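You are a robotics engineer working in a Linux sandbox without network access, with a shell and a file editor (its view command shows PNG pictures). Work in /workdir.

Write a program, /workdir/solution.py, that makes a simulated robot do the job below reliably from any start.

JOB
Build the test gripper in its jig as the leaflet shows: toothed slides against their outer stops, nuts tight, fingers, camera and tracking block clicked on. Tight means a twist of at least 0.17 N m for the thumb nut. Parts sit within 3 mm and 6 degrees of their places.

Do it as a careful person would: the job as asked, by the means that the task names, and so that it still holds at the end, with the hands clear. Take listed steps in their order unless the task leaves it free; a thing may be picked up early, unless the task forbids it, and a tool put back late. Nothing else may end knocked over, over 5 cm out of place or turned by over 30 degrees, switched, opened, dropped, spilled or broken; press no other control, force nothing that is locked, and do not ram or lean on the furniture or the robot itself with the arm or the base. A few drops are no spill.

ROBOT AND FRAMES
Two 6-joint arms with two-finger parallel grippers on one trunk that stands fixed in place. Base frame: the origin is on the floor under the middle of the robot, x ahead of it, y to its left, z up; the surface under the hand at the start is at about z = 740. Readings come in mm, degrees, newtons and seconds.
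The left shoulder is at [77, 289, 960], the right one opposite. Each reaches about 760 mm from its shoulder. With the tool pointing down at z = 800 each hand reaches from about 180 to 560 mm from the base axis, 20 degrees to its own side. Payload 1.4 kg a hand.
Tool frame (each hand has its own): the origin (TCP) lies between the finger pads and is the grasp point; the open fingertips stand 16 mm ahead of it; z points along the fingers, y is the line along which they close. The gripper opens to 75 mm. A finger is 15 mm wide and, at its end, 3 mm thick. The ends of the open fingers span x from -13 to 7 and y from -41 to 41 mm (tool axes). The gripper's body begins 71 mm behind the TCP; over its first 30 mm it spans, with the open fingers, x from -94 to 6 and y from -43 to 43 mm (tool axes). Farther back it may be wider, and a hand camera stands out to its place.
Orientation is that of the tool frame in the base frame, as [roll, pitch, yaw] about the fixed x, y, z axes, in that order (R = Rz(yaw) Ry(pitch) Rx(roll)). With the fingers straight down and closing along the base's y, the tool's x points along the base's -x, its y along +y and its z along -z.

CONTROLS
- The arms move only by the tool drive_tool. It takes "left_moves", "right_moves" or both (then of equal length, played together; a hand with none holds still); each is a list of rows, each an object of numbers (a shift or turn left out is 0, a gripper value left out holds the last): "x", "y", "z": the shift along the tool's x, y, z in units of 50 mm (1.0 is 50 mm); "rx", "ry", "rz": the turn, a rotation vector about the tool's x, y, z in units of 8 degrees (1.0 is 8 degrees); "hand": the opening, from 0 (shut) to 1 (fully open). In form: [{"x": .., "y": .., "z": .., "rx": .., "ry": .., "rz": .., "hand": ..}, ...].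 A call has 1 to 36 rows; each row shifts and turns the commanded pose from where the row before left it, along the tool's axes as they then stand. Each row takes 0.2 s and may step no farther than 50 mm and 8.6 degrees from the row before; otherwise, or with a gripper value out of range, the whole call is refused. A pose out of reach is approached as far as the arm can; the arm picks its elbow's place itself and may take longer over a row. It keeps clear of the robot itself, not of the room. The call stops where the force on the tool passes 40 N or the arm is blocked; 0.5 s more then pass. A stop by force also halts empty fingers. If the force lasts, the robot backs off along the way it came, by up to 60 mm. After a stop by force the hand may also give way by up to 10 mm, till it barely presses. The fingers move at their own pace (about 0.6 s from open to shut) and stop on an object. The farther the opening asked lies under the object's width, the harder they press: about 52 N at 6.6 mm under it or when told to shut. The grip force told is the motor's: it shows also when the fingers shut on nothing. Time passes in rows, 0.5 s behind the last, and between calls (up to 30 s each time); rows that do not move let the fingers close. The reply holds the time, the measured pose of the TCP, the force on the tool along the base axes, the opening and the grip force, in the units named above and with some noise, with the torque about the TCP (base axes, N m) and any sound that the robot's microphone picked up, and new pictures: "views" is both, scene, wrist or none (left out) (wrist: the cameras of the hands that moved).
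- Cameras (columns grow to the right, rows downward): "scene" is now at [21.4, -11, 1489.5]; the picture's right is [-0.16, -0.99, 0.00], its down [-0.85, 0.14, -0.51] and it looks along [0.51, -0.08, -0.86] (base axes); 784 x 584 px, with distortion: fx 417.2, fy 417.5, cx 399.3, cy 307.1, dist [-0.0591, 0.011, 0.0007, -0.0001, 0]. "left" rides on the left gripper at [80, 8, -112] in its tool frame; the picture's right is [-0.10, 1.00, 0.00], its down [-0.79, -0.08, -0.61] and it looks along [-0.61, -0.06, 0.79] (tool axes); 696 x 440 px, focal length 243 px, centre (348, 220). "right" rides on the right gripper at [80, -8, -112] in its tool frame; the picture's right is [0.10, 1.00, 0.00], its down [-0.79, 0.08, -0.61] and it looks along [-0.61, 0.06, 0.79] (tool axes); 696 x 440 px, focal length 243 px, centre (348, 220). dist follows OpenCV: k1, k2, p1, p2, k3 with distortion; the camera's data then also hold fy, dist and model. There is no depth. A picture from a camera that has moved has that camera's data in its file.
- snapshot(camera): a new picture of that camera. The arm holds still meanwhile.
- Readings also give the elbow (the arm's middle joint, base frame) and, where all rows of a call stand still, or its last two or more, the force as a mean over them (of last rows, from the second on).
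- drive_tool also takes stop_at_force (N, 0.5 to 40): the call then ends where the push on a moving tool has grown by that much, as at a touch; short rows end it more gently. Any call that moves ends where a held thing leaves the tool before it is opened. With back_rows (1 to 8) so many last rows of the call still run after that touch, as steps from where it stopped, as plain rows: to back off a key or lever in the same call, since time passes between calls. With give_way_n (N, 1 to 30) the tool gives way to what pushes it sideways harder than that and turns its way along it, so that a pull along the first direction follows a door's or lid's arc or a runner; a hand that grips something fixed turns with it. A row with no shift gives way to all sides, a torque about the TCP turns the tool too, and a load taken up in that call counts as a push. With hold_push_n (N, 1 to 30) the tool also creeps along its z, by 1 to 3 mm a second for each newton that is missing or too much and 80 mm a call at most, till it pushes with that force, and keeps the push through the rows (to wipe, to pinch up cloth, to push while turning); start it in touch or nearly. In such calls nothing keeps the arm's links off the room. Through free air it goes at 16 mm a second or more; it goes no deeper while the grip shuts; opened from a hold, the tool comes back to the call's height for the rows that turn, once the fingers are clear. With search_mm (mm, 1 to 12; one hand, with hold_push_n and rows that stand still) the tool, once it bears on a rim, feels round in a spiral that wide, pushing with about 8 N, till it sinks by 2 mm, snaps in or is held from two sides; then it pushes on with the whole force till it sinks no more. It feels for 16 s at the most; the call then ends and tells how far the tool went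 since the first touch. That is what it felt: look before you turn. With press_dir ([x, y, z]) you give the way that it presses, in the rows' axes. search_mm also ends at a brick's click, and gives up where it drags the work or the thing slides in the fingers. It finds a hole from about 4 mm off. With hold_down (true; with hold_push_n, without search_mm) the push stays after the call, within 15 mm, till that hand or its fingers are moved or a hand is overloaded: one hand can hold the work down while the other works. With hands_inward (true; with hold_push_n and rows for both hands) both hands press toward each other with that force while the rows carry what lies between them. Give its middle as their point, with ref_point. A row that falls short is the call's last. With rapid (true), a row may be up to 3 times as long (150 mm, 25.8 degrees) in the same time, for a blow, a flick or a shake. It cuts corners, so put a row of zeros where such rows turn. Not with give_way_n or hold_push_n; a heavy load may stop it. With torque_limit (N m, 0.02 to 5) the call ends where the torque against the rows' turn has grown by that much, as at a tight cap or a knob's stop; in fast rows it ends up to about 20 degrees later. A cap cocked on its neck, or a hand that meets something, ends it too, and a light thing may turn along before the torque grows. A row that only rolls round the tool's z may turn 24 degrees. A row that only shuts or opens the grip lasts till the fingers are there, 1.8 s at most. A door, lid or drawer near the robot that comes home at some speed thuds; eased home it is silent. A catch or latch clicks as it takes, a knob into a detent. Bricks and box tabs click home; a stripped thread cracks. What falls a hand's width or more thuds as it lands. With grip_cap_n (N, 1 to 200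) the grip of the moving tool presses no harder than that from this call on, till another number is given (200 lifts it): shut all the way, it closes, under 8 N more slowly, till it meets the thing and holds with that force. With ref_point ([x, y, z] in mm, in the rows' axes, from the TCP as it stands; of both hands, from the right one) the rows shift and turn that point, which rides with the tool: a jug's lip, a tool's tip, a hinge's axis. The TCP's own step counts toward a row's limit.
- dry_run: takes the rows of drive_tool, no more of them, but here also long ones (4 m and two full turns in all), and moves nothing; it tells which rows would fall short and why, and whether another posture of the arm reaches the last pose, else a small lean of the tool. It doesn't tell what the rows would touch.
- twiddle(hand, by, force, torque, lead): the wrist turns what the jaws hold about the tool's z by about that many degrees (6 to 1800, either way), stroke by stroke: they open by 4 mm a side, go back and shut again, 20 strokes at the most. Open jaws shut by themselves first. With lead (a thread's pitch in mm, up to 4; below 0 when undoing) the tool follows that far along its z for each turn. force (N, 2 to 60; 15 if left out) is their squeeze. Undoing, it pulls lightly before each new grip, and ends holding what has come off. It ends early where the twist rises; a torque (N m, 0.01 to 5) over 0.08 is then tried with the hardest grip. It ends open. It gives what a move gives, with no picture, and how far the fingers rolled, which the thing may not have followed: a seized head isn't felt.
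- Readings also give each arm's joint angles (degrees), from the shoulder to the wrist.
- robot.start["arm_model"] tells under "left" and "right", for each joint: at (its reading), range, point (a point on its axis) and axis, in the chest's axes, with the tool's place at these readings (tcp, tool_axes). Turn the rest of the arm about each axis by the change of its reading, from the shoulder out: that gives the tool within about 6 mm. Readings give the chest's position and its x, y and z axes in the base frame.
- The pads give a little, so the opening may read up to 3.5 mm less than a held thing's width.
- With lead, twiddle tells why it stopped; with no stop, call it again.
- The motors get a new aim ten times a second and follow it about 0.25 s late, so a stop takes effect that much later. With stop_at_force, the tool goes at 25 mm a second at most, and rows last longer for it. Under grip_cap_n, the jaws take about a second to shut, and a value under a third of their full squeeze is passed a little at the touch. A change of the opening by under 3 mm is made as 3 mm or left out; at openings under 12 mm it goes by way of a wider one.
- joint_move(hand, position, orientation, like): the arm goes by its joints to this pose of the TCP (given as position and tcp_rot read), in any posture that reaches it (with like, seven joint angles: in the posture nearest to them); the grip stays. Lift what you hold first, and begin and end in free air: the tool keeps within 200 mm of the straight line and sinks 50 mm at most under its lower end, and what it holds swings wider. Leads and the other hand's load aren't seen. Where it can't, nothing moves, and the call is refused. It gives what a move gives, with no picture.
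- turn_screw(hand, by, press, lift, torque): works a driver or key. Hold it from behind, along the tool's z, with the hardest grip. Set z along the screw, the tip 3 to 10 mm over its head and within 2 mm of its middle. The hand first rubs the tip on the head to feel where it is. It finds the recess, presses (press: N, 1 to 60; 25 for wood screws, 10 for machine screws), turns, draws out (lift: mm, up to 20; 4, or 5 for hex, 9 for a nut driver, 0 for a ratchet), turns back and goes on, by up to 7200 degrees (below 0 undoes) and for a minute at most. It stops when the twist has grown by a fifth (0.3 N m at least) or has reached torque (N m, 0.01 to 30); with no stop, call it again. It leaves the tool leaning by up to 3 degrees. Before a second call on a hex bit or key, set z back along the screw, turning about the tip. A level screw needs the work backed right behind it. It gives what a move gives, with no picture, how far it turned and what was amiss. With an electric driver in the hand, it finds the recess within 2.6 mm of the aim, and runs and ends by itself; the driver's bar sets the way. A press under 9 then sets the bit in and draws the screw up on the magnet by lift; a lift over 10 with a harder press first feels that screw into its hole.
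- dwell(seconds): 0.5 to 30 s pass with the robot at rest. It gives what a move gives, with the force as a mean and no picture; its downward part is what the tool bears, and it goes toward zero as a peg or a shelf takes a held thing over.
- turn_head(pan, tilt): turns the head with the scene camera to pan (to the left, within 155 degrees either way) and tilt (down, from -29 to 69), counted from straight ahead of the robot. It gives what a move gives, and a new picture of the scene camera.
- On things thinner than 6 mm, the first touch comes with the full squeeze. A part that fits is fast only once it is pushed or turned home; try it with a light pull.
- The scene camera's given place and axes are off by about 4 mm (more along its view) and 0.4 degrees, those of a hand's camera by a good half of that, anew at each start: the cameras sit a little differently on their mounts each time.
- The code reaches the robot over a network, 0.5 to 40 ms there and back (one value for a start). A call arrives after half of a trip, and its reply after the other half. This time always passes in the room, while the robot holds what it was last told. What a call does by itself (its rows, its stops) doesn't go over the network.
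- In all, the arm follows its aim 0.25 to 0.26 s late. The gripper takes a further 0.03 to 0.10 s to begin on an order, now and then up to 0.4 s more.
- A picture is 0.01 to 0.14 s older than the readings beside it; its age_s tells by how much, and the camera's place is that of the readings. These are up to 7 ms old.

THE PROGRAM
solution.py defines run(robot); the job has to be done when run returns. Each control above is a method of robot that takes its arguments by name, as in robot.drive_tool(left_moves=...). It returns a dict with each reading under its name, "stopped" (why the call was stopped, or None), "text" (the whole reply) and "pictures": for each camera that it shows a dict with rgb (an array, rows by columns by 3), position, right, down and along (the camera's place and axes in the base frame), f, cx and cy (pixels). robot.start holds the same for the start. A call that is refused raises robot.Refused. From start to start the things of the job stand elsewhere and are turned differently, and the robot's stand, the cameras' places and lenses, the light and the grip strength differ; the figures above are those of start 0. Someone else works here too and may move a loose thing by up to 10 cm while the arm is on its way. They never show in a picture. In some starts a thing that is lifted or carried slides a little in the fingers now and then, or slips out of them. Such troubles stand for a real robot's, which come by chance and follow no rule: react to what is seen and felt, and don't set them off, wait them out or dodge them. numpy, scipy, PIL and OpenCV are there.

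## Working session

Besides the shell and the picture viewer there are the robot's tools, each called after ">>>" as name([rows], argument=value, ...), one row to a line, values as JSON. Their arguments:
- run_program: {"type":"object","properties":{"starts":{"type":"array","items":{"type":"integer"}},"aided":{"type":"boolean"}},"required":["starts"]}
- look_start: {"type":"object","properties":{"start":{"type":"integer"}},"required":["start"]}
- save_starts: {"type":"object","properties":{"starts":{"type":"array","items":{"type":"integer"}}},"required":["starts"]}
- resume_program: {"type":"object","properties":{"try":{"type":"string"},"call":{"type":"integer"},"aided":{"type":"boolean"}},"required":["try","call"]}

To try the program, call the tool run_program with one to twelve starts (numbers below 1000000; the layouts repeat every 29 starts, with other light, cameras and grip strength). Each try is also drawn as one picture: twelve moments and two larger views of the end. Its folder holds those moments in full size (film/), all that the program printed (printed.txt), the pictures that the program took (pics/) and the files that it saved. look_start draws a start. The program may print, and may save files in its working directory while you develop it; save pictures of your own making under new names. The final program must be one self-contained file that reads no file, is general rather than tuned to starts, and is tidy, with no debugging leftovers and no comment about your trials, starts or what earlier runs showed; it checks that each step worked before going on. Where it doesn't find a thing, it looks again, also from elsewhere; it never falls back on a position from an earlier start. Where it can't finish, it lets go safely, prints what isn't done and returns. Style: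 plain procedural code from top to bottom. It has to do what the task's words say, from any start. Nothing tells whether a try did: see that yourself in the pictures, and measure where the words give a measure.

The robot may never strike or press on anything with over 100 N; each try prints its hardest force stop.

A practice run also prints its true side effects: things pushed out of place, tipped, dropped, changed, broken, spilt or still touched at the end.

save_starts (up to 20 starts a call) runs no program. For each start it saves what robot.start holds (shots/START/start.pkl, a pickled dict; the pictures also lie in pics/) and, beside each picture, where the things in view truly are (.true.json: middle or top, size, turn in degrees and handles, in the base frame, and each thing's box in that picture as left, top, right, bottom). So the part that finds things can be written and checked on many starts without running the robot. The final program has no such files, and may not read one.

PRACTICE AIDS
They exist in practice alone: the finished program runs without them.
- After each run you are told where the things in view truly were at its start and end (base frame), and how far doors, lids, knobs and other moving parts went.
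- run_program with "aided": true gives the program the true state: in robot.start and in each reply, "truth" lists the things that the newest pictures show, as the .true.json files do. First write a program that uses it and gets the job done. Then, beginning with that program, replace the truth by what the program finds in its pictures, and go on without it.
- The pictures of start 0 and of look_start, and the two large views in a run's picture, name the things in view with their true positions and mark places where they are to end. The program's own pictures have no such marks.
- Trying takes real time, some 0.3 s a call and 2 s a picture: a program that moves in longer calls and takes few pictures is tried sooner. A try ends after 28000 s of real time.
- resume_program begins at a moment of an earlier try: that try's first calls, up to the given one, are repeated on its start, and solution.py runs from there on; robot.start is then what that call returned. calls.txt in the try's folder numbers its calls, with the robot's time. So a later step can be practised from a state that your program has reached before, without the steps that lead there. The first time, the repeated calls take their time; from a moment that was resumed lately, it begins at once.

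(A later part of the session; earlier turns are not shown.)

```bash
cd /workdir && cat src/a_geom.py src/b_shapes.py src/c_kit.py
```

```text
"""Builds the test gripper in its jig with two arms, following the leaflet.

The parts are known by their dimensions. They are found by colour in the head camera's picture and measured by
fitting their edges to the hand cameras' pictures. One Kalman filter keeps their places and the arms' reading errors.
Each part is picked, regrasped on the table where need be, lined up over its seat by sight and pushed home by feel.
"""

import itertools

import cv2
import numpy as np
from scipy.spatial import ConvexHull
from scipy.spatial.transform import Rotation

# ---------------------------------------------------------------------------
# Poses: 4 x 4 matrices, millimetres and degrees
# ---------------------------------------------------------------------------

UP = np.array([0.0, 0.0, 1.0])


def pose(R=None, p=(0, 0, 0)):
    T = np.eye(4)
    if R is not None:
        T[:3, :3] = R
    T[:3, 3] = p
    return T


def shift(x=0.0, y=0.0, z=0.0):
    return pose(None, (x, y, z))


def axis_turn(i, j, degrees):
    a = np.radians(degrees)
    T = np.zeros(np.shape(a) + (4, 4)) + np.eye(4)
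    T[..., i, i] = T[..., j, j] = np.cos(a)
    T[..., j, i] = np.sin(a)
    T[..., i, j] = -T[..., j, i]
    return T


def rx(degrees):
    return axis_turn(1, 2, degrees)


def ry(degrees):
    return axis_turn(2, 0, degrees)


def rz(degrees):
    return axis_turn(0, 1, degrees)


def inverse(T):
    result = np.array(T)
    result[..., :3, :3] = np.swapaxes(T[..., :3, :3], -1, -2)
    result[..., :3, 3:] = -result[..., :3, :3] @ T[..., :3, 3:]
    return result


def apply(T, points):
    if T.ndim == 2:
        return np.asarray(points) @ T[:3, :3].T + T[:3, 3]
    return np.asarray(points) @ np.swapaxes(T[..., :3, :3], -1, -2) + T[..., None, :3, 3]


def about(point, T):
    """The motion T made about a point instead of the origin."""
    return pose(None, point) @ T @ pose(None, -np.asarray(point, float))


def from_twist(v):
    """Pose from a shift (first three values) and a rotation vector (last three)."""
    return pose(cv2.Rodrigues(np.radians(np.array(v[3:], float)))[0], v[:3])


def from_twists(rows):
    T = np.tile(np.eye(4), (len(rows), 1, 1))
    T[:, :3, :3], T[:, :3, 3] = Rotation.from_rotvec(rows[:, 3:], degrees=True).as_matrix(), rows[:, :3]
    return T


def to_twist(T):
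    R = T[:3, :3]
    w = np.array([R[2, 1] - R[1, 2], R[0, 2] - R[2, 0], R[1, 0] - R[0, 1]]) / 2
    s, c = length(w), (np.trace(R) - 1) / 2
    if c < -0.9:
        return np.r_[T[:3, 3], Rotation.from_matrix(R).as_rotvec(degrees=True)]
    return np.r_[T[:3, 3], np.degrees(w * (np.arctan2(s, c) / s if s > 1e-9 else 1))]


def adjoint(T):
    """Carries a small twist from the frame T into the frame in which T is given."""
    A = np.zeros((6, 6))
    A[:3, :3] = A[3:, 3:] = T[:3, :3]
    x, y, z = np.radians(T[:3, 3])
    A[:3, 3:] = np.array([[0, -z, y], [z, 0, -x], [-y, x, 0]]) @ T[:3, :3]
    return A


def turn_onto(a, b):
    """The shortest turn that takes the direction a to b."""
    return pose(Rotation.align_vectors([b], [a])[0].as_matrix())


def between(A, B, fraction):
    return A @ from_twist(fraction * to_twist(inverse(A) @ B))


def length(v):
    return float(np.sqrt(np.dot(v, v)))


def dot(a, b):
    return np.einsum("...i,...i->...", a, b)


def unit(v):
    v = np.asarray(v, float)
    return v / np.maximum(np.sqrt(dot(v, v)), 1e-9)[..., None]


def cross(a, b):
    return a[..., [1, 2, 0]] * b[..., [2, 0, 1]] - a[..., [2, 0, 1]] * b[..., [1, 2, 0]]


def angle_between(a, b):
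    return np.degrees(np.arccos(np.clip(dot(unit(a), unit(b)), -1, 1)))


def gap(A, B):
    """Distance and angle between two poses."""
    v = to_twist(inverse(A) @ B)
    return length(v[:3]), length(v[3:])


def heading(v):
    return np.degrees(np.arctan2(v[..., 1], v[..., 0]))


def wrap(degrees, period=360.0):
    return (degrees + period / 2) % period - period / 2


def thinned(count, most):
    """At most so many evenly spread indices."""
    return np.linspace(0, count - 1, min(most, count)).astype(int)


# ---------------------------------------------------------------------------
# Shapes: convex solids (they hide and collide) with sampled edges (they are seen)
# An edge sample is a row: axis point, tangent, two face normals, radius, kind.
# ---------------------------------------------------------------------------

CREASE, SMOOTH, MARK = 0, 1, 2
EDGE_STEP = 2.0


def edge_rows(points, tangent, first, second, radius, kind):
    rows = np.zeros((len(points), 14))
    rows[:, 0:3], rows[:, 3:6], rows[:, 6:9], rows[:, 9:12] = points, tangent, first, second
    rows[:, 12], rows[:, 13] = radius, kind
    return rows


def spread(a, b, keep_off=0.5):
    """Evenly spaced points between a and b."""
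    a, b = np.asarray(a, float), np.asarray(b, float)
    span = length(b - a)
    count = int(max(0.0, span - 2 * keep_off) / EDGE_STEP + 0.613)
    keep = min(0.5, keep_off / max(span, 1e-6))
    return a + np.outer(keep + (1 - 2 * keep) * (np.arange(count) + 0.5) / max(count, 1), b - a)


def contour(corners, radius):
    """Samples and outward normals of a counter-clockwise polygon with rounded corners, and the corners' arcs."""
    corners = np.array(corners, float)
    along = unit(np.roll(corners, -1, 0) - corners)
    out = np.c_[along[:, 1], -along[:, 0]]
    before = np.roll(out, 1, 0)
    centres = corners - radius * (out + before) / (1 + dot(out, before))[:, None]
    points, normals = [], []
    for i, centre in enumerate(centres):
        side = spread(centre, centres[(i + 1) % len(centres)], 0.0 if radius > 1.5 else 0.5)
        start = heading(before[i])
        sweep = wrap(heading(out[i]) - start)
        count = int(np.radians(sweep) * radius / EDGE_STEP + 0.613) if radius > 1.5 else 0
        angles = np.radians(start + sweep * (np.arange(count) + 0.5) / max(count, 1))
        arc = np.c_[np.cos(angles), np.sin(angles)]
        points += [centre + radius * arc, side + radius * out[i]]
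        normals += [arc, np.tile(out[i], (len(side), 1))]
    return np.vstack(points), lifted(np.vstack(normals), 0), list(zip(centres, before, out))


def lifted(points, z):
    return np.c_[points, np.full(len(points), float(z))]


def prism(corners, z0, z1, radius=0.0, bevel=0.0):
    """A convex polygon drawn up from z0 to z1, with rounded corners and bevelled rims."""
    points, normals, arcs = contour(corners, radius)
    ease = 1.7 * bevel
    rows = [edge_rows(lifted(points, z) - ease * (normals + way * UP), cross(UP, normals), way * UP, normals, ease,
                      CREASE) for z, way in ((z0, -1), (z1, 1))]
    planes, rim = [[0, 0, 1, z1], [0, 0, -1, -z0]], []
    for centre, before, after in arcs:
        line = spread([*centre, z0], [*centre, z1], 0.4 + bevel)
        rows.append(edge_rows(line, UP, [*before, 0], [*after, 0], radius, SMOOTH if radius > 1.5 else CREASE))
        for n in [after] + [unit(a * before + (3 - a) * after) for a in (1, 2) if radius > 1.5]:
            planes.append([*n, 0, n @ centre + radius])
            rim.append(centre + radius * n)
        rim += [centre + radius * before] * (radius > 0)
    return [dict(edges=np.vstack(rows), planes=np.array(planes, float),
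                 hull=np.vstack([lifted(rim, z0), lifted(rim, z1)]))]


def rectangle(x0, x1, y0, y1):
    return [(x0, y0), (x1, y0), (x1, y1), (x0, y1)]


def box(x0, x1, y0, y1, z0, z1, radius=0.0, bevel=0.0):
    return prism(rectangle(x0, x1, y0, y1), z0, z1, radius, bevel)


def square(x, y, side, z0, z1, radius=0.0, bevel=0.0):
    return box(x - side / 2, x + side / 2, y - side / 2, y + side / 2, z0, z1, radius, bevel)


def rod(x, y, diameter, z0, z1, bevel=0.0):
    return square(x, y, diameter, z0, z1, diameter / 2 - 1e-3, bevel)


def convex(points):
    """The convex solid round some points."""
    hull = ConvexHull(np.array(points, float))
    normals, rows = hull.equations[:, :3], []
    for i, j in ((i, j) for i, others in enumerate(hull.neighbors) for j in others if i < j):
        bend = angle_between(normals[i], normals[j])
        if bend > 0.5:
            a, b = hull.points[np.intersect1d(hull.simplices[i], hull.simplices[j])]
            rows.append(edge_rows(spread(a, b), unit(b - a), normals[i], normals[j], 0, CREASE if bend > 25 else SMOOTH))
    planes = np.unique((hull.equations * [1, 1, 1, -1]).round(4), axis=0)
    return [dict(edges=np.vstack(rows), planes=planes, hull=hull.points[hull.vertices])]


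def post(x, y, side, z0, z1, chamfer):
    """A square post with a chamfered end."""
    rings = [(side / 2, z0), (side / 2, z1 - chamfer), (side / 2 - chamfer, z1)]
    return convex([(x + a * half, y + b * half, z) for half, z in rings for a in (-1, 1) for b in (-1, 1)])


def mark(corners, z, radius=0.0):
    """The outline of a hole or of a print on a face that looks up."""
    points, normals, _ = contour(corners, radius)
    return [dict(edges=edge_rows(lifted(points, z), cross(UP, normals), UP, UP, 0, MARK))]


def square_mark(x, y, side, z, radius=0.0):
    return mark(rectangle(x - side / 2, x + side / 2, y - side / 2, y + side / 2), z, radius)


def round_mark(x, y, diameter, z):
    return square_mark(x, y, diameter, z, diameter / 2 - 1e-3)


def band(corners, z, radius):
    """A level line round an upright wall."""
    points, normals, _ = contour(corners, radius)
    return [dict(edges=edge_rows(lifted(points, z), cross(UP, normals), normals, normals, 0, MARK))]


def moved(T, pieces):
    result = []
    for piece in pieces:
        edges = piece["edges"].copy()
        edges[:, :3] = apply(T, edges[:, :3])
        for i in (3, 6, 9):
            edges[:, i:i + 3] = edges[:, i:i + 3] @ T[:3, :3].T
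        result.append(dict(edges=edges))
        if "planes" in piece:
            normals = piece["planes"][:, :3] @ T[:3, :3].T
            result[-1].update(planes=np.c_[normals, piece["planes"][:, 3] + normals @ T[:3, 3]],
                              hull=apply(T, piece["hull"]))
    return result


def twice(pieces):
    """The pieces and their copy half a turn round."""
    return pieces + moved(rz(180), pieces)


def shape(pieces, filling=None):
    """Joins pieces, less the edges at which a face runs on into another piece. A hollow thing names its filling."""
    solids = [p for p in pieces if "planes" in p]
    kept = []
    for piece in pieces:
        e = piece["edges"]
        keep = np.ones(len(e), bool)
        for other in solids:
            if other is not piece and "planes" in piece:
                for a, b in ((e[:, 6:9], e[:, 9:12]), (e[:, 9:12], e[:, 6:9])):
                    probe = e[:, :3] + (e[:, 12:13] + 0.3) * a + np.where(e[:, 13:] == SMOOTH, 0, e[:, 12:13] - 0.1) * b
                    keep &= (probe @ other["planes"][:, :3].T - other["planes"][:, 3]).max(1) > 0
        kept.append(e[keep])
    solids = filling or solids
    most = max(len(s["planes"]) for s in solids)
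    hull = np.vstack([s["hull"] for s in solids])
    centre = (hull.min(0) + hull.max(0)) / 2
    reach = np.linalg.norm(hull - centre, axis=1).max()
    rims = np.vstack([s["edges"] for s in solids])
    probes = np.vstack([hull, rims[:, :3] + rims[:, 12:13] * unit(rims[:, 6:9] + rims[:, 9:12])])
    cells = np.floor(probes / np.clip(reach / 10, 3.0, 20.0))
    return dict(edges=np.vstack(kept), hulls=[s["hull"] for s in solids], centre=centre, reach=reach,
                planes=np.array([np.resize(s["planes"], (most, 4)) for s in solids]),
                hull=hull[ConvexHull(hull).vertices], probes=probes[np.unique(cells, axis=0, return_index=True)[1]])


def distance_to(body, points):
    """How far at least points lie outside a shape, in its frame; negative inside."""
    planes = body["planes"]
    heights = planes[..., :3].reshape(-1, 3) @ points.T - planes[..., 3].reshape(-1, 1)
    return heights.reshape(len(planes), -1, len(points)).max(1).min(0)


def least_distances(body, T, groups):
    """For each group of points, how far at least it lies outside a shape at a pose; exact only near it."""
    points = apply(inverse(T), groups)
    distances = np.linalg.norm(points - body["centre"], axis=-1) - body["reach"]
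    near = distances < 50
    if near.any():
        distances[near] = distance_to(body, points[near])
    return distances.min(-1)


def clearance(first, second, enough):
    """The least distance between two lists of (shape, pose), up to a distance that is enough."""
    least = enough
    centres = np.array([apply(T, body["centre"]) for body, T in second]).reshape(-1, 3)
    reaches = np.array([body["reach"] for body, _ in second])
    for body, T in first:
        apart = np.linalg.norm(centres - apply(T, body["centre"]), axis=1) - reaches - body["reach"]
        for other, U in (second[i] for i in np.flatnonzero(apart < least)):
            relative = inverse(U) @ T
            for a, b, into in ((body, other, relative), (other, body, inverse(relative))):
                points = apply(into, a["probes"])
                points = points[np.linalg.norm(points - b["centre"], axis=1) < b["reach"] + max(least, 0)]
                if len(points):
                    least = min(least, distance_to(b, points).min())
    return least


# ---------------------------------------------------------------------------
# The kit: each part in its own frame (z up from its foot), its colours, grips and seats
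# The housing's frame has x along it to the right and y away from the robot, at the table's level.
# ---------------------------------------------------------------------------

TABLE = 740.0
PLAIN, GREY, BLUE, YELLOW, ORANGE, GREEN, HIDDEN = range(7)
X_AXIS, Y_AXIS, Z_AXIS = np.eye(3)
UNDERSIDE = rx(180)
MARKER = np.array([[0, 0, 0, 0, 0, 0], [0, 0, 1, 1, 1, 0], [0, 1, 1, 0, 1, 0],
                   [0, 0, 1, 0, 1, 0], [0, 0, 1, 1, 0, 0], [0, 0, 0, 0, 0, 0]])


def jig_shape():
    screws = round_mark(79.3, 33.9, 8, 6.5) + round_mark(79.3, -33.9, 8, 6.5)
    return shape(box(-90.6, 90.6, -45.1, 45.1, 0, 6, 6.5, 0.5) + box(-50, 50, -28.5, 28.5, 6, 17, 3, 0.5)
                 + twice(screws + box(62.8, 78.3, -8, 8, 6, 28.3)))


def cross_plate(z0, z1, bevel):
    """The outline that housing, deck and cover share."""
    return box(-50, 50, -27, 27, z0, z1, 4.5, bevel) + box(-10, 10, -48, 48, z0, z1, 6.4, bevel)


def housing_shape():
    return shape(cross_plate(28.3, 34, 0.5) + box(-84, 84, -14, 14, 28.3, 34, 4.4, 0.5)
                 + box(-45, 45, -23.6, 23.6, 6, 28.3) + twice(rod(0, 38, 5.9, 34, 72, 0.8))
                 + rod(-70, 0, 7.8, 34, 44, 0.6) + square(70, 0, 10, 34, 44, 0, 0.6)
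                 + mark(rectangle(-10.8, 30.8, -11.7, 11.7), 34) + mark(rectangle(-27.9, -24.7, -20.7, 20.7), 34))


def rack_shape():
    return shape(box(-85, 85, -26.6, 26.6, 0, 5, 5.4, 0.5) + box(-62.3, -48.2, -25, 25, 5, 14.2, 2, 0.5)
                 + square(-1, 0, 8, 5, 14.1, 0, 0.5) + square(52.5, 0, 8, 5, 14.1, 0, 0.5)
                 + twice(round_mark(76, 0, 8, 5.5)))


def leaflet_shape():
    sheet = moved(rx(69), box(-210, 210, 0, 297, -3, 0))
    stand = convex([(x, y, z) for x in (-210, 210) for y, z in ((4, 0), (190, 0), (108, 272))])
    return shape(sheet, sheet + stand + box(-210, 210, -16, 4, 0, 8))


def servo_shape():
    outline = rectangle(-10, 30, -11, 11)
    return shape(prism(outline, 0, 34, 2.2) + rod(0, 0, 8, 34, 39) + post(0, 0, 6, 39, 52, 1.2)
                 + band(outline, 7.7, 2.2) + band(outline, 26, 2.2))


def card_shape():
    return shape(box(-0.75, 0.75, -20, 20, 0, 28) + box(-4, 4, -15, 15, 26.5, 35))


def deck_shape():
    rib = rectangle(16.8, 46.4, 8, 9.8)
    marks = mark(rectangle(-46.4, 46.4, -22.3, 22.3), 23.6) + round_mark(0, 0, 9, 16)
    walls = box(46.4, 50, -24, 24, 16, 24) + box(-47, 47, 22.3, 27, 16, 24) + prism(rib, 16, 23.8)
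    holes = round_mark(0, 38, 6.5, 23.6) + moved(UNDERSIDE, round_mark(0, 38, 6.5, -0.3))
    return shape(cross_plate(0, 23.9, 0.35) + marks + twice(holes + mark(rib, 23.7)),
                 box(-50, 50, -27, 27, 0, 16, 4.5) + twice(walls + box(-10, 10, 22.3, 48, 0, 24, 6.4)))


def pinion_shape():
    tooth = prism([(9.2, -1.45), (12, -1.4), (14, -0.6), (14, 0.6), (12, 1.4), (9.2, 1.45)], 0, 7.2)
    teeth = [piece for k in range(12) for piece in moved(rz(30 * k), tooth)]
    return shape(rod(0, 0, 19.4, 0, 7.2) + rod(0, 0, 14, 7.2, 19.1, 0.85) + teeth + square_mark(0, 0, 7.2, 18)
                 + moved(UNDERSIDE, square_mark(0, 0, 7.2, -1)))


def slide_shape():
    tooth = prism([(-2.36, -14.3), (2.36, -14.3), (0.8, -10.35), (-0.8, -10.35)], 0, 7.6)
    teeth = [piece for k in range(6) for piece in moved(shift(-16.1 - 2 * np.pi * k), tooth)]
    return shape(box(-8.1, 7.9, -22, 6, 0, 7.6) + box(-50.1, -8.1, -22, -14.3, 0, 7.6) + teeth
                 + box(-7.1, 7, -6, 6, 7.6, 13.4, 0, 0.3) + post(0, 0, 9.9, 13.4, 25.6, 1.2))


def cover_shape():
    holes = twice(mark(rectangle(13, 45.9, -6.5, 6.5), 0) + round_mark(0, 38, 6.6, 0))
    return shape(cross_plate(0, 4.1, 0.35) + rod(0, 0, 22.7, 4.1, 15, 0.35) + round_mark(0, 0, 14.9, 14.8)
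                 + moved(shift(z=3.9), holes) + moved(UNDERSIDE, holes))


def nut_shape():
    return shape(rod(0, 0, 14.3, 0, 6.3, 0.4) + rod(0, 0, 25, 6.3, 16, 0.5) + round_mark(0, 0, 6.3, 15.7)
                 + moved(UNDERSIDE, round_mark(0, 0, 6.3, -0.3)))


def block_shape():
    return shape(square(0, 0, 24, 0, 23.6, 1.6, 0.6) + square_mark(0, 0, 16.8, 23.6))


def camera_shape():
    return shape(square(0, 0, 24, 0, 23, 2.7, 0.8) + rod(0, 0, 14.9, 23, 29.6, 0.2)
                 + moved(UNDERSIDE, square_mark(0, 0, 12.2, -0.4)))


def finger_shape():
    profiles = [rectangle(-9.1, 9.1, 0, 15.7), [(-9.1, 15.7), (9.1, 15.7), (-5, 34.2), (-13.1, 34.2)],
                [(-13.1, 34.2), (-5, 34.2), (-5, 53.2), (-5.8, 54), (-12.3, 54), (-13.1, 53.2)]]
    return shape([piece for profile in profiles for piece in moved(rx(90), prism(profile, -8, 8))]
                 + moved(UNDERSIDE, square_mark(0, 0, 11.4, -0.3)))


def tip_shape():
    return shape(box(-7, 7, -11, 11, 0, 18, 2.4, 0.4) + moved(UNDERSIDE, mark(rectangle(-4.5, 4.5, -8.5, 8.5), -0.2)))


def spots(tone, points, normal=UP):
    """Places on a part that look dark (tone 0) or light (tone 1): rows of point, normal and tone."""
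    return np.array([[*point, *normal, tone] for point in points], float)


def ring(radius, z, count=8):
    return rz(np.arange(count) * 360 / count)[:, :3, 0] * radius + [0, 0, z]


def cube_faces(z):
    steps = (-7, -2.5, 2.5, 7)
    return np.vstack([spots(1, [12 * n + a * cross(UP, n) + (z + b) * UP for a in steps for b in steps], n)
                      for n in ring(1, 0, 4)])


def hole_tones(z, inside, outside, normal):
    return np.vstack([spots(0, ring(inside, z), normal), spots(1, ring(outside, z), normal)])


def marker_tones():
    cells = [spots(MARKER[i, j], [(2.8 * j - 7, 7 - 2.8 * i, 23.6)]) for i in range(6) for j in range(6)]
    return np.vstack(cells + [spots(1, ring(10.2, 23.6, 4)), cube_faces(12), hole_tones(0, 2, 9, -UP)])


def camera_tones():
    lens = [spots(0, [7.5 * n + [0, 0, 26.5]], n) for n in ring(1, 0)]
    return np.vstack(lens + [spots(0, ring(6, 29.6)), cube_faces(12), hole_tones(0, 3, 9, -UP)])


def flat_grips(points, *widths, cost=0):
    """Grips (point, closing axis, width, cost) across x, y and z; a width of None leaves that axis out."""
    return [(point, axis, width, cost) for point in points for axis, width in zip(np.eye(3), widths) if width]


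def round_grips(z, diameter, count, cost=0):
    return [((0, 0, z), axis, diameter, cost) for axis in ring(1, 0, 2 * count)[:count]]


def and_higher(grips):
    """The grips with copies higher up, which keep the corner of a leaning fingertip off what lies below."""
    return [(point + rise * UP, axis, width, cost + rise / 2) for point, axis, width, cost in grips for rise in (0, 2, 4)]


# A kind: its shape, colours, how many turns about z look alike, the spots that tell its faces apart, and its grips.
KINDS = {
    "table": dict(shape=shape(box(-360, 360, -650, 650, -25, 0)), colours=[PLAIN], turns=2),
    "jig": dict(shape=jig_shape(), colours=[GREY], turns=2),
    "housing": dict(shape=housing_shape(), colours=[GREY], turns=1),
    "rack": dict(shape=rack_shape(), colours=[GREY], turns=1),
    "leaflet": dict(shape=leaflet_shape(), colours=[GREY, BLUE, ORANGE, GREEN], turns=1),
    "servo": dict(shape=servo_shape(), colours=[GREY, ORANGE], turns=1,
                  grips=flat_grips([(10, 0, 26)], 40, 22) + flat_grips([(10, 0, 30)], 40, 22, cost=3)),
    "card": dict(shape=card_shape(), colours=[GREEN, GREY], turns=2,
                 grips=flat_grips([(0, 0, 31)], 8, 30)),
    "deck": dict(shape=deck_shape(), colours=[BLUE], turns=2,
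                 grips=flat_grips([(0, -38, 15), (0, 38, 15)], 20) + flat_grips([(-28, 0, 15), (28, 0, 15)], None, 54)),
    "pinion": dict(shape=pinion_shape(), colours=[YELLOW], turns=4, rolls=True,
                   tones=np.vstack([hole_tones(19.1, 2, 6, UP), hole_tones(0, 2, 7, -UP)]),
                   grips=and_higher(flat_grips([(0, 0, 14.5)], 14, 14)) + round_grips(3.6, 28, 6, 3)
                   + flat_grips([(0, 0, 9.5)], None, None, 19)),
    "slide": dict(shape=slide_shape(), colours=[YELLOW], turns=1,
                  grips=and_higher(flat_grips([(0, 0, 21)], 9.9, 9.9)) + flat_grips([(0, -14, 3.8)], 16, None, 7.6)
                  + flat_grips([(-25, -17, 3.8)], None, 11.6, 7.6)),
    "cover": dict(shape=cover_shape(), colours=[GREY], turns=2, rolls=True,
                  grips=and_higher(round_grips(11, 22.7, 6)) + flat_grips([(0, -38, 2), (0, 38, 2)], 20, None, 4.1)),
    "nut": dict(shape=nut_shape(), colours=[YELLOW], turns=24,
                tones=np.vstack([hole_tones(16, 1, 8, UP), hole_tones(0, 1, 5.5, -UP)]),
                grips=round_grips(11.5, 25, 12) + flat_grips([(0, 0, 8)], None, None, 16)),
    "block": dict(shape=block_shape(), colours=[GREY], turns=1, tones=marker_tones(),
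                  grips=flat_grips([(0, 0, 13)], 24, 24, 23.6)),
    "camera": dict(shape=camera_shape(), colours=[GREY], turns=4, tones=camera_tones(),
                   grips=flat_grips([(0, 0, 12.5)], 24, 24)),
    "finger": dict(shape=finger_shape(), colours=[BLUE], turns=1,
                   grips=flat_grips([(-9, 0, 44)], 8.1, 16) + flat_grips([(0, 0, 8.5)], 18.2, 16)),
    "tip": dict(shape=tip_shape(), colours=[ORANGE], turns=2, tones=hole_tones(0, 1.5, 6, -UP),
                grips=flat_grips([(0, 0, 10)], 14, 22, 18)),
}

CARD_IN_RACK = shift(-55.3, 0, 5)


def leaflet_step(label, kind, on, seat, entry, push, drop=0):
    """A part with its seat on an earlier one, how far above the seat it first meets the work, the push it may need,
    and from how far above the seat it may be let go."""
    return dict(label=label, kind=kind, on=on, seat=seat, entry=entry, push=push, drop=drop)


STEPS = [
    leaflet_step("servo", "servo", "housing", shift(0, 0, 11), 23, 6, 10),
    leaflet_step("driver card", "card", "housing", shift(-26.3, 0, 10), 24, 6, 5),
    leaflet_step("guide deck", "deck", "housing", shift(0, 0, 34.8), 37, 6),
    leaflet_step("pinion", "pinion", "housing", shift(0, 0, 51), 12, 5, 3),
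    leaflet_step("left slide", "slide", "housing", rz(180) @ shift(38.3, 0, 51.3), 8, 5, 2),
    leaflet_step("right slide", "slide", "housing", shift(38.3, 0, 51.3), 8, 5, 2),
    leaflet_step("cover", "cover", "housing", shift(0, 0, 58.9), 13, 6),
    leaflet_step("far thumb nut", "nut", "housing", shift(0, 38, 63), 9, 4),
    leaflet_step("near thumb nut", "nut", "housing", shift(0, -38, 63), 9, 4),
    leaflet_step("tracking block", "block", "housing", shift(-70, 0, 34), 10, 25),
    leaflet_step("wrist camera", "camera", "housing", shift(70, 0, 34), 10, 25),
    leaflet_step("left finger", "finger", "left slide", shift(0, 0, 13.4), 12, 25),
    leaflet_step("right finger", "finger", "right slide", shift(0, 0, 13.4), 12, 25),
    leaflet_step("left fingertip", "tip", "left finger", shift(-9, 0, 38.6), 16, 25),
    leaflet_step("right fingertip", "tip", "right finger", shift(-9, 0, 38.6), 16, 25),
]


def alike(kind):
    """The turns about its z after which a part looks and fits the same."""
    return rz(np.arange(KINDS[kind]["turns"]) * 360 / KINDS[kind]["turns"])


def resting_poses(kind):
    """The ways in which a part can lie firmly on a level top, upright first, with its middle over the origin."""
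    if "rests" not in KINDS[kind]:
        body = KINDS[kind]["shape"]
        solids = [ConvexHull(points) for points in body["hulls"]]
        points = body["hull"] - np.average([s.points.mean(0) for s in solids], 0, [s.volume for s in solids])
        faces = ConvexHull(points).equations
        ups = [UP]
        for up in -faces[np.argsort(-faces[:, 3]), :3] if "grips" in KINDS[kind] else []:
            heights = -(apply(turn_onto(up, UP), points) @ np.vstack([UP, unit(ring(0.12, 1, 16))]).T).min(0)
            if heights.argmin() == 0 and angle_between(alike(kind)[:, None, :3, :3] @ up, np.array(ups)).min() > 16:
                ups.append(up)
        turns = [turn_onto(up, UP) for up in ups]
        KINDS[kind]["rests"] = [shift(*-apply(T, body["centre"])[:2], -apply(T, body["hull"])[:, 2].min()) @ T
                                for T in turns]
    return KINDS[kind]["rests"]
```

```bash
cd /workdir && cat src/d_edges.py src/e_arm.py
```

```text
# ---------------------------------------------------------------------------
# Fitting shapes to the edges in a picture; poses here are in the camera's frame
# ---------------------------------------------------------------------------

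OUTLINE_DOUBT = 0.25  # pixels by which blur may swell or shrink an outline


def make_view(picture):
    """A picture without lens distortion, with its camera's data."""
    rgb = np.ascontiguousarray(picture["rgb"])
    f, centre = float(picture["f"]), np.array([picture["cx"], picture["cy"]], float)
    if "dist" in picture:
        lens = np.array([[f, 0, centre[0]], [0, picture.get("fy", f), centre[1]], [0, 0, 1]])
        ideal = np.array([[f, 0, centre[0]], [0, f, centre[1]], [0, 0, 1]])
        maps = cv2.initUndistortRectifyMap(lens, np.array(picture["dist"], float), None, ideal,
                                           rgb.shape[1::-1], cv2.CV_32FC1)
        rgb = cv2.remap(rgb, maps[0], maps[1], cv2.INTER_CUBIC, borderMode=cv2.BORDER_REPLICATE)
    axes = Rotation.from_matrix(np.c_[picture["right"], picture["down"], picture["along"]]).as_matrix()
    return dict(rgb=rgb, smooth=cv2.GaussianBlur(rgb.astype(np.float32), (0, 0), 0.6), f=f, centre=centre - 0.5,
                told=pose(axes, picture["position"]), fields={})


def project(view, points):
    return points[..., :2] / np.maximum(points[..., 2:], 1e-3) * view["f"] + view["centre"]


def in_picture(view, pixels, border=3):
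    height, width = view["rgb"].shape[:2]
    return ((pixels >= border) & (pixels <= np.array([width, height]) - 1 - border)).all(-1)


def sample(image, pixels):
    flat = pixels.reshape(len(pixels), -1, 2).astype(np.float32)
    values = cv2.remap(image, flat, None, cv2.INTER_LINEAR, borderMode=cv2.BORDER_REPLICATE)
    return values.reshape(pixels.shape[:-1] + image.shape[2:])


def silhouette(view, shapes, size=None):
    """The mask of a list of (shape, pose)."""
    mask = np.zeros(size or view["rgb"].shape[:2], np.uint8)
    for points in (apply(T, hull) for body, T in shapes for hull in body["hulls"]):
        ahead, behind = points[points[:, 2] > 10], points[points[:, 2] <= 10]
        if len(ahead) and len(behind):
            reach = behind - ahead[:, None]
            cuts = ahead[:, None] + reach * (10 - ahead[:, None, 2:]) / reach[..., 2:]
            ahead = np.vstack([ahead, cuts.reshape(-1, 3)])
        if len(ahead):
            cv2.fillConvexPoly(mask, cv2.convexHull((16 * project(view, ahead)).astype(np.int32)), 1, shift=4)
    return mask


def hidden(points, blockers, grow):
    """Which points lie behind one of the blockers, a list of (shape, pose)."""
    result = np.zeros(len(points), bool)
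    rays = unit(points)
    for body, T in blockers:
        aside = cross(rays, apply(T, body["centre"]))
        near = np.flatnonzero((dot(aside, aside) < (body["reach"] + 3) ** 2) & ~result)
        if len(near):
            back = inverse(T)
            normals, offsets = body["planes"][..., :3], body["planes"][..., 3:] + grow
            rate = normals @ (back[:3, :3] @ points[near].T) + 1e-12
            t = (offsets - normals @ back[:3, 3:]) / rate
            enter, leave = np.where(rate < 0, t, 0).max(1), np.where(rate > 0, t, 1).min(1)
            result[near] = (np.maximum(enter, 0) < np.minimum(leave, 1)).any(0)
    return result


def visible_edges(view, body, T, blockers):
    """The edges that the camera sees: rows of point, tangent, outward normal (body frame) and an outline flag."""
    e = body["edges"]
    axis, tangent, first, second, radius, kind = e[:, 0:3], e[:, 3:6], e[:, 6:9], e[:, 9:12], e[:, 12:13], e[:, 13]
    middle = unit(first + second)
    sight = unit(inverse(T)[:3, 3] - axis - radius * middle)
    a, b = dot(first, sight), dot(second, sight)
    outline = (a > 0) != (b > 0)
    across = unit(cross(tangent, sight))
    across *= np.where(dot(across, middle) < 0, -1, 1)[:, None]
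    points = axis + radius * np.where(outline[:, None], across, middle)
    seen = apply(T, points)
    keep = (outline | (np.minimum(a, b) > 0.12) & (kind != SMOOTH)) & (np.abs(dot(tangent, sight)) < 0.97)
    index = np.flatnonzero(keep & (seen[:, 2] > 15) & in_picture(view, project(view, seen)))
    lifted_off = apply(T, points[index] + 0.3 * sight[index] + 0.3 * middle[index])
    index = index[~hidden(lifted_off, [(body, T)], -0.45) & ~hidden(lifted_off, blockers, 0.0)]
    return np.c_[points, tangent, across, outline][index]


def edge_lines(view, T, edges):
    """Pixels of edge points, the edges' outward normals in the picture, and how these pixels move with a twist."""
    seen = apply(T, edges[:, :3])
    pixels = project(view, seen)
    along = unit(project(view, apply(T, edges[:, :3] + 0.1 * edges[:, 3:6])) - pixels)
    normals = np.c_[along[:, 1], -along[:, 0]]
    side = dot(normals, project(view, apply(T, edges[:, :3] + 0.1 * edges[:, 6:9])) - pixels)
    normals *= np.where(side < 0, -1, 1)[:, None]
    pull = (np.c_[normals, -dot(normals, seen[:, :2]) / seen[:, 2]] * (view["f"] / seen[:, 2:])) @ T[:3, :3]
    return pixels, normals, np.c_[pull, np.radians(cross(edges[:, :3], pull))]


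def find_edges(view, pixels, normals, span):
    """Offsets along the normals to the likeliest edges within span pixels, and how distinct these are (0 to 1)."""
    steps = np.arange(-np.ceil(span) - 1, np.ceil(span) + 1.1, 0.5)
    along = np.c_[-normals[:, 1], normals[:, 0]]
    line = pixels[:, None] + steps[None, :, None] * normals[:, None]
    profile = sum(sample(view["smooth"], line + k * along[:, None]) for k in (-1.2, 0, 1.2)) / 3
    slope = np.linalg.norm(profile[:, 2:] - profile[:, :-2], axis=2)
    level = profile.mean((1, 2))[:, None]
    left, mid, right = slope[:, :-2], slope[:, 1:-1], slope[:, 2:]
    distinct = mid ** 2 / (mid ** 2 + (5 + 0.06 * level) ** 2)
    merit = np.where((mid >= left) & (mid > right), distinct * mid ** 0.35 * np.exp(-(steps[2:-2] / span) ** 2), 0)
    rows, best = np.arange(len(pixels)), merit.argmax(1)
    left, mid, right = left[rows, best], mid[rows, best], right[rows, best]
    fine = 0.25 * (left - right) / np.minimum(left - 2 * mid + right, -1e-6)
    return steps[2:-2][best] + np.clip(fine, -0.3, 0.3), np.where(merit[rows, best] > 0, distinct[rows, best], 0)


def edge_evidence(view, T, edges, span):
    """What the picture says about a twist of the body: information matrix, gradient and the share of edges met."""
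    pixels, normals, rates = edge_lines(view, T, edges)
    offsets, distinct = find_edges(view, pixels, normals, span)
    weight = distinct * (0.5 + 0.5 * edges[:, 9]) / (1 + (offsets / (0.4 * span)) ** 2) ** 2
    met = np.average(distinct * np.exp(-(offsets / 1.1) ** 2), weights=0.5 + 0.5 * edges[:, 9])
    weight *= min(1.0, 0.25 * EDGE_STEP * view["f"] / length(T[:3, 3])) / (0.35 + 0.25 * span) ** 2
    rates = np.c_[rates, edges[:, 9]]
    H, g = rates.T @ (rates * weight[:, None]), rates.T @ (weight * offsets)
    swelling = H[:6, 6] / (H[6, 6] + 1 / OUTLINE_DOUBT ** 2)
    return H[:6, :6] - np.outer(swelling, H[6, :6]), g[:6] - swelling * g[6], met


def edge_field(view, blur):
    """Per pixel: edge strength times the cosine and sine of twice the edge normal's angle."""
    if blur not in view["fields"]:
        image = cv2.GaussianBlur(view["rgb"].astype(np.float32), (0, 0), max(0.8, 0.4 * blur))
        gx, gy = (cv2.Sobel(image, cv2.CV_32F, *d, scale=0.125 * max(1.0, 0.5 * blur)) for d in ((1, 0), (0, 1)))
        xx, yy, xy = dot(gx, gx), dot(gy, gy), dot(gx, gy)
        scale = xx + yy + (4 + 0.08 * image.mean(2)) ** 2
        view["fields"][blur] = cv2.GaussianBlur(np.dstack([(xx - yy) / scale, 2 * xy / scale]), (0, 0), 0.6 * blur)
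    return view["fields"][blur]


def likely_twists(view, T, edges, cov):
    """Twists within their covariance at which the edges roughly fit the picture, found from coarse to fine."""
    edges = edges[thinned(len(edges), 120)]
    _, n, rates = edge_lines(view, T, edges)
    doubled = np.c_[n[:, 0] ** 2 - n[:, 1] ** 2, 2 * n[:, 0] * n[:, 1]]
    root = np.linalg.cholesky(cov)
    _, sizes, ways = np.linalg.svd(rates @ root / np.sqrt(len(edges)), full_matrices=False)
    chance, best, spread = np.random.default_rng(0), np.zeros((1, 6)), np.full(6, 1.5)
    for blur, finer in ((6, 3), (3, 1.5), (1.5, 0)):
        if sizes[0] > 0.9 and (finer == 0 or np.prod(1 + 4 * sizes / finer) > 1500):
            draws = np.repeat(best, 1800 // len(best), 0)
            draws = np.vstack([best, draws + chance.normal(size=draws.shape) * spread * (sizes > 0.3 * blur)])
            pixels = project(view, apply(T @ from_twists(draws @ ways @ root.T), edges[:, :3]))
            scores = (dot(sample(edge_field(view, blur), pixels), doubled) * in_picture(view, pixels, 0)).mean(1)
            scores -= 0.003 * dot(draws, draws)
            kept = []
            for _ in range(6 if finer else 3):
                kept.append(scores.argmax())
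                scores[np.linalg.norm((draws - draws[kept[-1]]) * sizes, axis=1) < 1.2 * blur] = -np.inf
            best, spread = draws[np.unique(kept)], np.minimum(1.0, 0.5 * blur / np.maximum(sizes, 1e-6))
    return best @ ways @ root.T


def fit_edges(view, body, T, cov, blockers):
    """The twist, within its covariance, that best lays a body's edges on the picture's; None if too few show."""
    edges = visible_edges(view, body, T, blockers)
    if len(edges) < 10:
        return None
    cov = cov + 1e-6 * np.eye(6)
    prior = np.linalg.inv(cov)

    def settle(twist, edges, spans):
        for span in spans:
            H, g, met = edge_evidence(view, T @ from_twist(twist), edges, span)
            g = g + H @ twist
            twist = np.linalg.solve(H + prior, g)
        surprise = twist @ prior @ twist
        return dict(twist=twist, H=H, g=g, met=met, surprise=surprise, length=(1 + edges[:, 9]).sum(),
                    merit=met - 0.004 * surprise)

    some = edges[thinned(len(edges), 200)]
    rough = max((settle(twist, some, (4, 3, 2.5, 2, 2)) for twist in likely_twists(view, T, edges, cov)),
                key=lambda fit: fit["merit"])
    edges = visible_edges(view, body, T @ from_twist(rough["twist"]), blockers)
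    return settle(rough["twist"], edges, (2, 2, 1.5, 1.5)) if len(edges) >= 10 else None


# ---------------------------------------------------------------------------
# The arms: kinematics and shapes
# ---------------------------------------------------------------------------

HANDS = ("left", "right")
SIDE = {"left": -1, "right": 1}
OTHER = {"left": "right", "right": "left"}
DOWN = ry(180)
WIDE_OPEN = 75.0
JOINT_LOW = np.array([-60.0, -40, 24, -88, 2, -118])
JOINT_HIGH = np.array([120.0, 118, 150, 88, 178, 118])
STIFFNESS = np.radians([80.0, 80, 80, 10, 10, 10])  # N m per degree
SLACK = np.array([0.25, 0.72, 0.7, 0.8, 0.4, 0.45])  # degrees by which friction lets a joint trail its aim
WRIST_TO_TOOL = shift(44, 0, 166.3)
LINK_WEIGHTS = [(1, 14.4, (0, 0, 132)), (2, 9.6, (-54, 0, 121)), (3, 4.6, (0, 0, 55)), (4, 3.9, (0, 0, 35)),
                (5, 6.9, (3, 0, 75))]
CAMERA_MOUNT = {"left": from_twist([80, 8, -112, -28.46, -31.34, 91.77]),
                "right": from_twist([80, -8, -112, -30.58, -27.69, 81.1])}


def jaw_pieces(side, opening, spare=0.0):
    """A gripper finger's end, middle and root, from sections: z, least and most x, inner and outer y."""
    sections = [(16 + spare, -5.6 - spare, 5.9 + spare, 0, 2.4 + spare), (3, -17.8, 6.5, 0.5, 4.8), (-9.8, -28.1, 6.5, 1, 6.6),
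                (-36, -50.2, 6.5, 2.1, 17.5), (-49, -94, 6.5, 2.7, 23), (-62, -94, 6.5, 2.7, 24)]
    rings = [[(x, side * (y + opening / 2), z) for x in (x0, x1) for y in (y0, y1)] for z, x0, x1, y0, y1 in sections]
    return [piece for a, b in ((0, 3), (2, 4), (3, 6)) for piece in convex(sum(rings[a:b], []))]


JAWS = {side: shape(jaw_pieces(side, 0, 0.8)) for side in (-1, 1)}
OPEN_JAWS = shape(jaw_pieces(-1, WIDE_OPEN)[:2] + jaw_pieces(1, WIDE_OPEN)[:2])
OPEN_JAWS["edges"] = OPEN_JAWS["edges"][(np.abs(OPEN_JAWS["edges"][:, 5]) > 0.1) | (OPEN_JAWS["edges"][:, 2] > 15)]
PALM = shape(box(-94, 10, -44, 44, -92, -62) + box(-94, -72, -25, 25, -108, -88) + rod(-44, 0, 60, -200, -88))
CAMERA_CASE = shape(box(-20, 80, -18, 18, -138, -116) + box(70, 102, -22, 22, -140, -102))
UPPER_ARM = shape(box(-40, 40, -50, 50, -40, 300))
FOREARM = shape(box(-95, -25, -38, 38, -25, 280))
WRIST = shape(box(-62, 40, -42, 42, -35, 110))


def shoulder(hand):
    return np.array([60.0, -300 * SIDE[hand], 960])


def link_frames(hand, q):
    """The frames of the six links and of the tool."""
    s, q = SIDE[hand], np.moveaxis(q, -1, 0)
    steps = [shift(*shoulder(hand)) @ rz(s * q[0]), shift(20) @ ry(q[1]), shift(z=264) @ ry(q[2]),
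             shift(-60, 0, 245) @ ry(q[3]), shift(z=74) @ rx(s * (q[4] - 90)), rz(s * q[5]), WRIST_TO_TOOL]
    return list(itertools.accumulate(steps, np.matmul))


def joint_axes(hand, frames):
    s = SIDE[hand]
    return [sign * F[..., :3, i] for F, i, sign in zip(frames, (2, 1, 1, 1, 0, 2), (s, 1, 1, 1, s, s))]


def joint_rates(hand, frames, point=(0, 0, 0)):
    """Per joint a column: the twist that a degree of it gives the hand, taken at a point, in base axes."""
    return np.array([np.r_[np.radians(cross(axis, point - F[:3, 3])), axis]
                     for F, axis in zip(frames, joint_axes(hand, frames))]).T


def gravity_torques(hand, q):
    frames = link_frames(hand, q)
    loads = [(k, weight / 1000, (frames[k] @ np.r_[point, 1])[..., :3]) for k, weight, point in LINK_WEIGHTS]
    return np.stack([sum(weight * dot(cross(UP, point - frames[j][..., :3, 3]), axis)
                         for k, weight, point in loads if k >= j)
                     for j, axis in enumerate(joint_axes(hand, frames))], -1)


def joints_for(hand, T):
    """The joint angles for tool poses; a pose out of reach gets the stretched arm, which lies beyond the limits."""
    s = SIDE[hand]
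    wrist = (T @ inverse(WRIST_TO_TOOL))[..., :3, 3] - shoulder(hand)
    swing = heading(wrist)
    M = rz(-swing) @ T
    pitch = np.arctan2(M[..., 0, 2], M[..., 2, 2]) % (2 * np.pi)
    out = np.hypot(wrist[..., 0], wrist[..., 1]) - 20 - 74 * np.sin(pitch)
    up = wrist[..., 2] - 74 * np.cos(pitch)
    upper, lower = 264.0, np.hypot(60, 245)
    bend = np.arccos(np.clip((out ** 2 + up ** 2 - upper ** 2 - lower ** 2) / (2 * upper * lower), -1, 1))
    lean = np.arctan2(out, up) - np.arctan2(lower * np.sin(bend), upper + lower * np.cos(bend))
    elbow = bend + np.arctan2(60, 245)
    return np.degrees(np.stack([s * np.radians(swing), lean, elbow, pitch - lean - elbow,
                                np.pi / 2 - s * np.arcsin(np.clip(M[..., 1, 2], -1, 1)),
                                s * np.arctan2(M[..., 1, 0], M[..., 1, 1])], -1))


def joint_room(q):
    """Degrees left to the nearest joint limit."""
    return np.minimum(q - JOINT_LOW, JOINT_HIGH - q).min(-1)


def jaw_shapes(tool, opening):
    return [(JAWS[side], tool @ shift(y=side * opening / 2)) for side in (-1, 1)]


def hand_shapes(tool, opening):
    return jaw_shapes(tool, opening) + [(PALM, tool), (CAMERA_CASE, tool)]
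```

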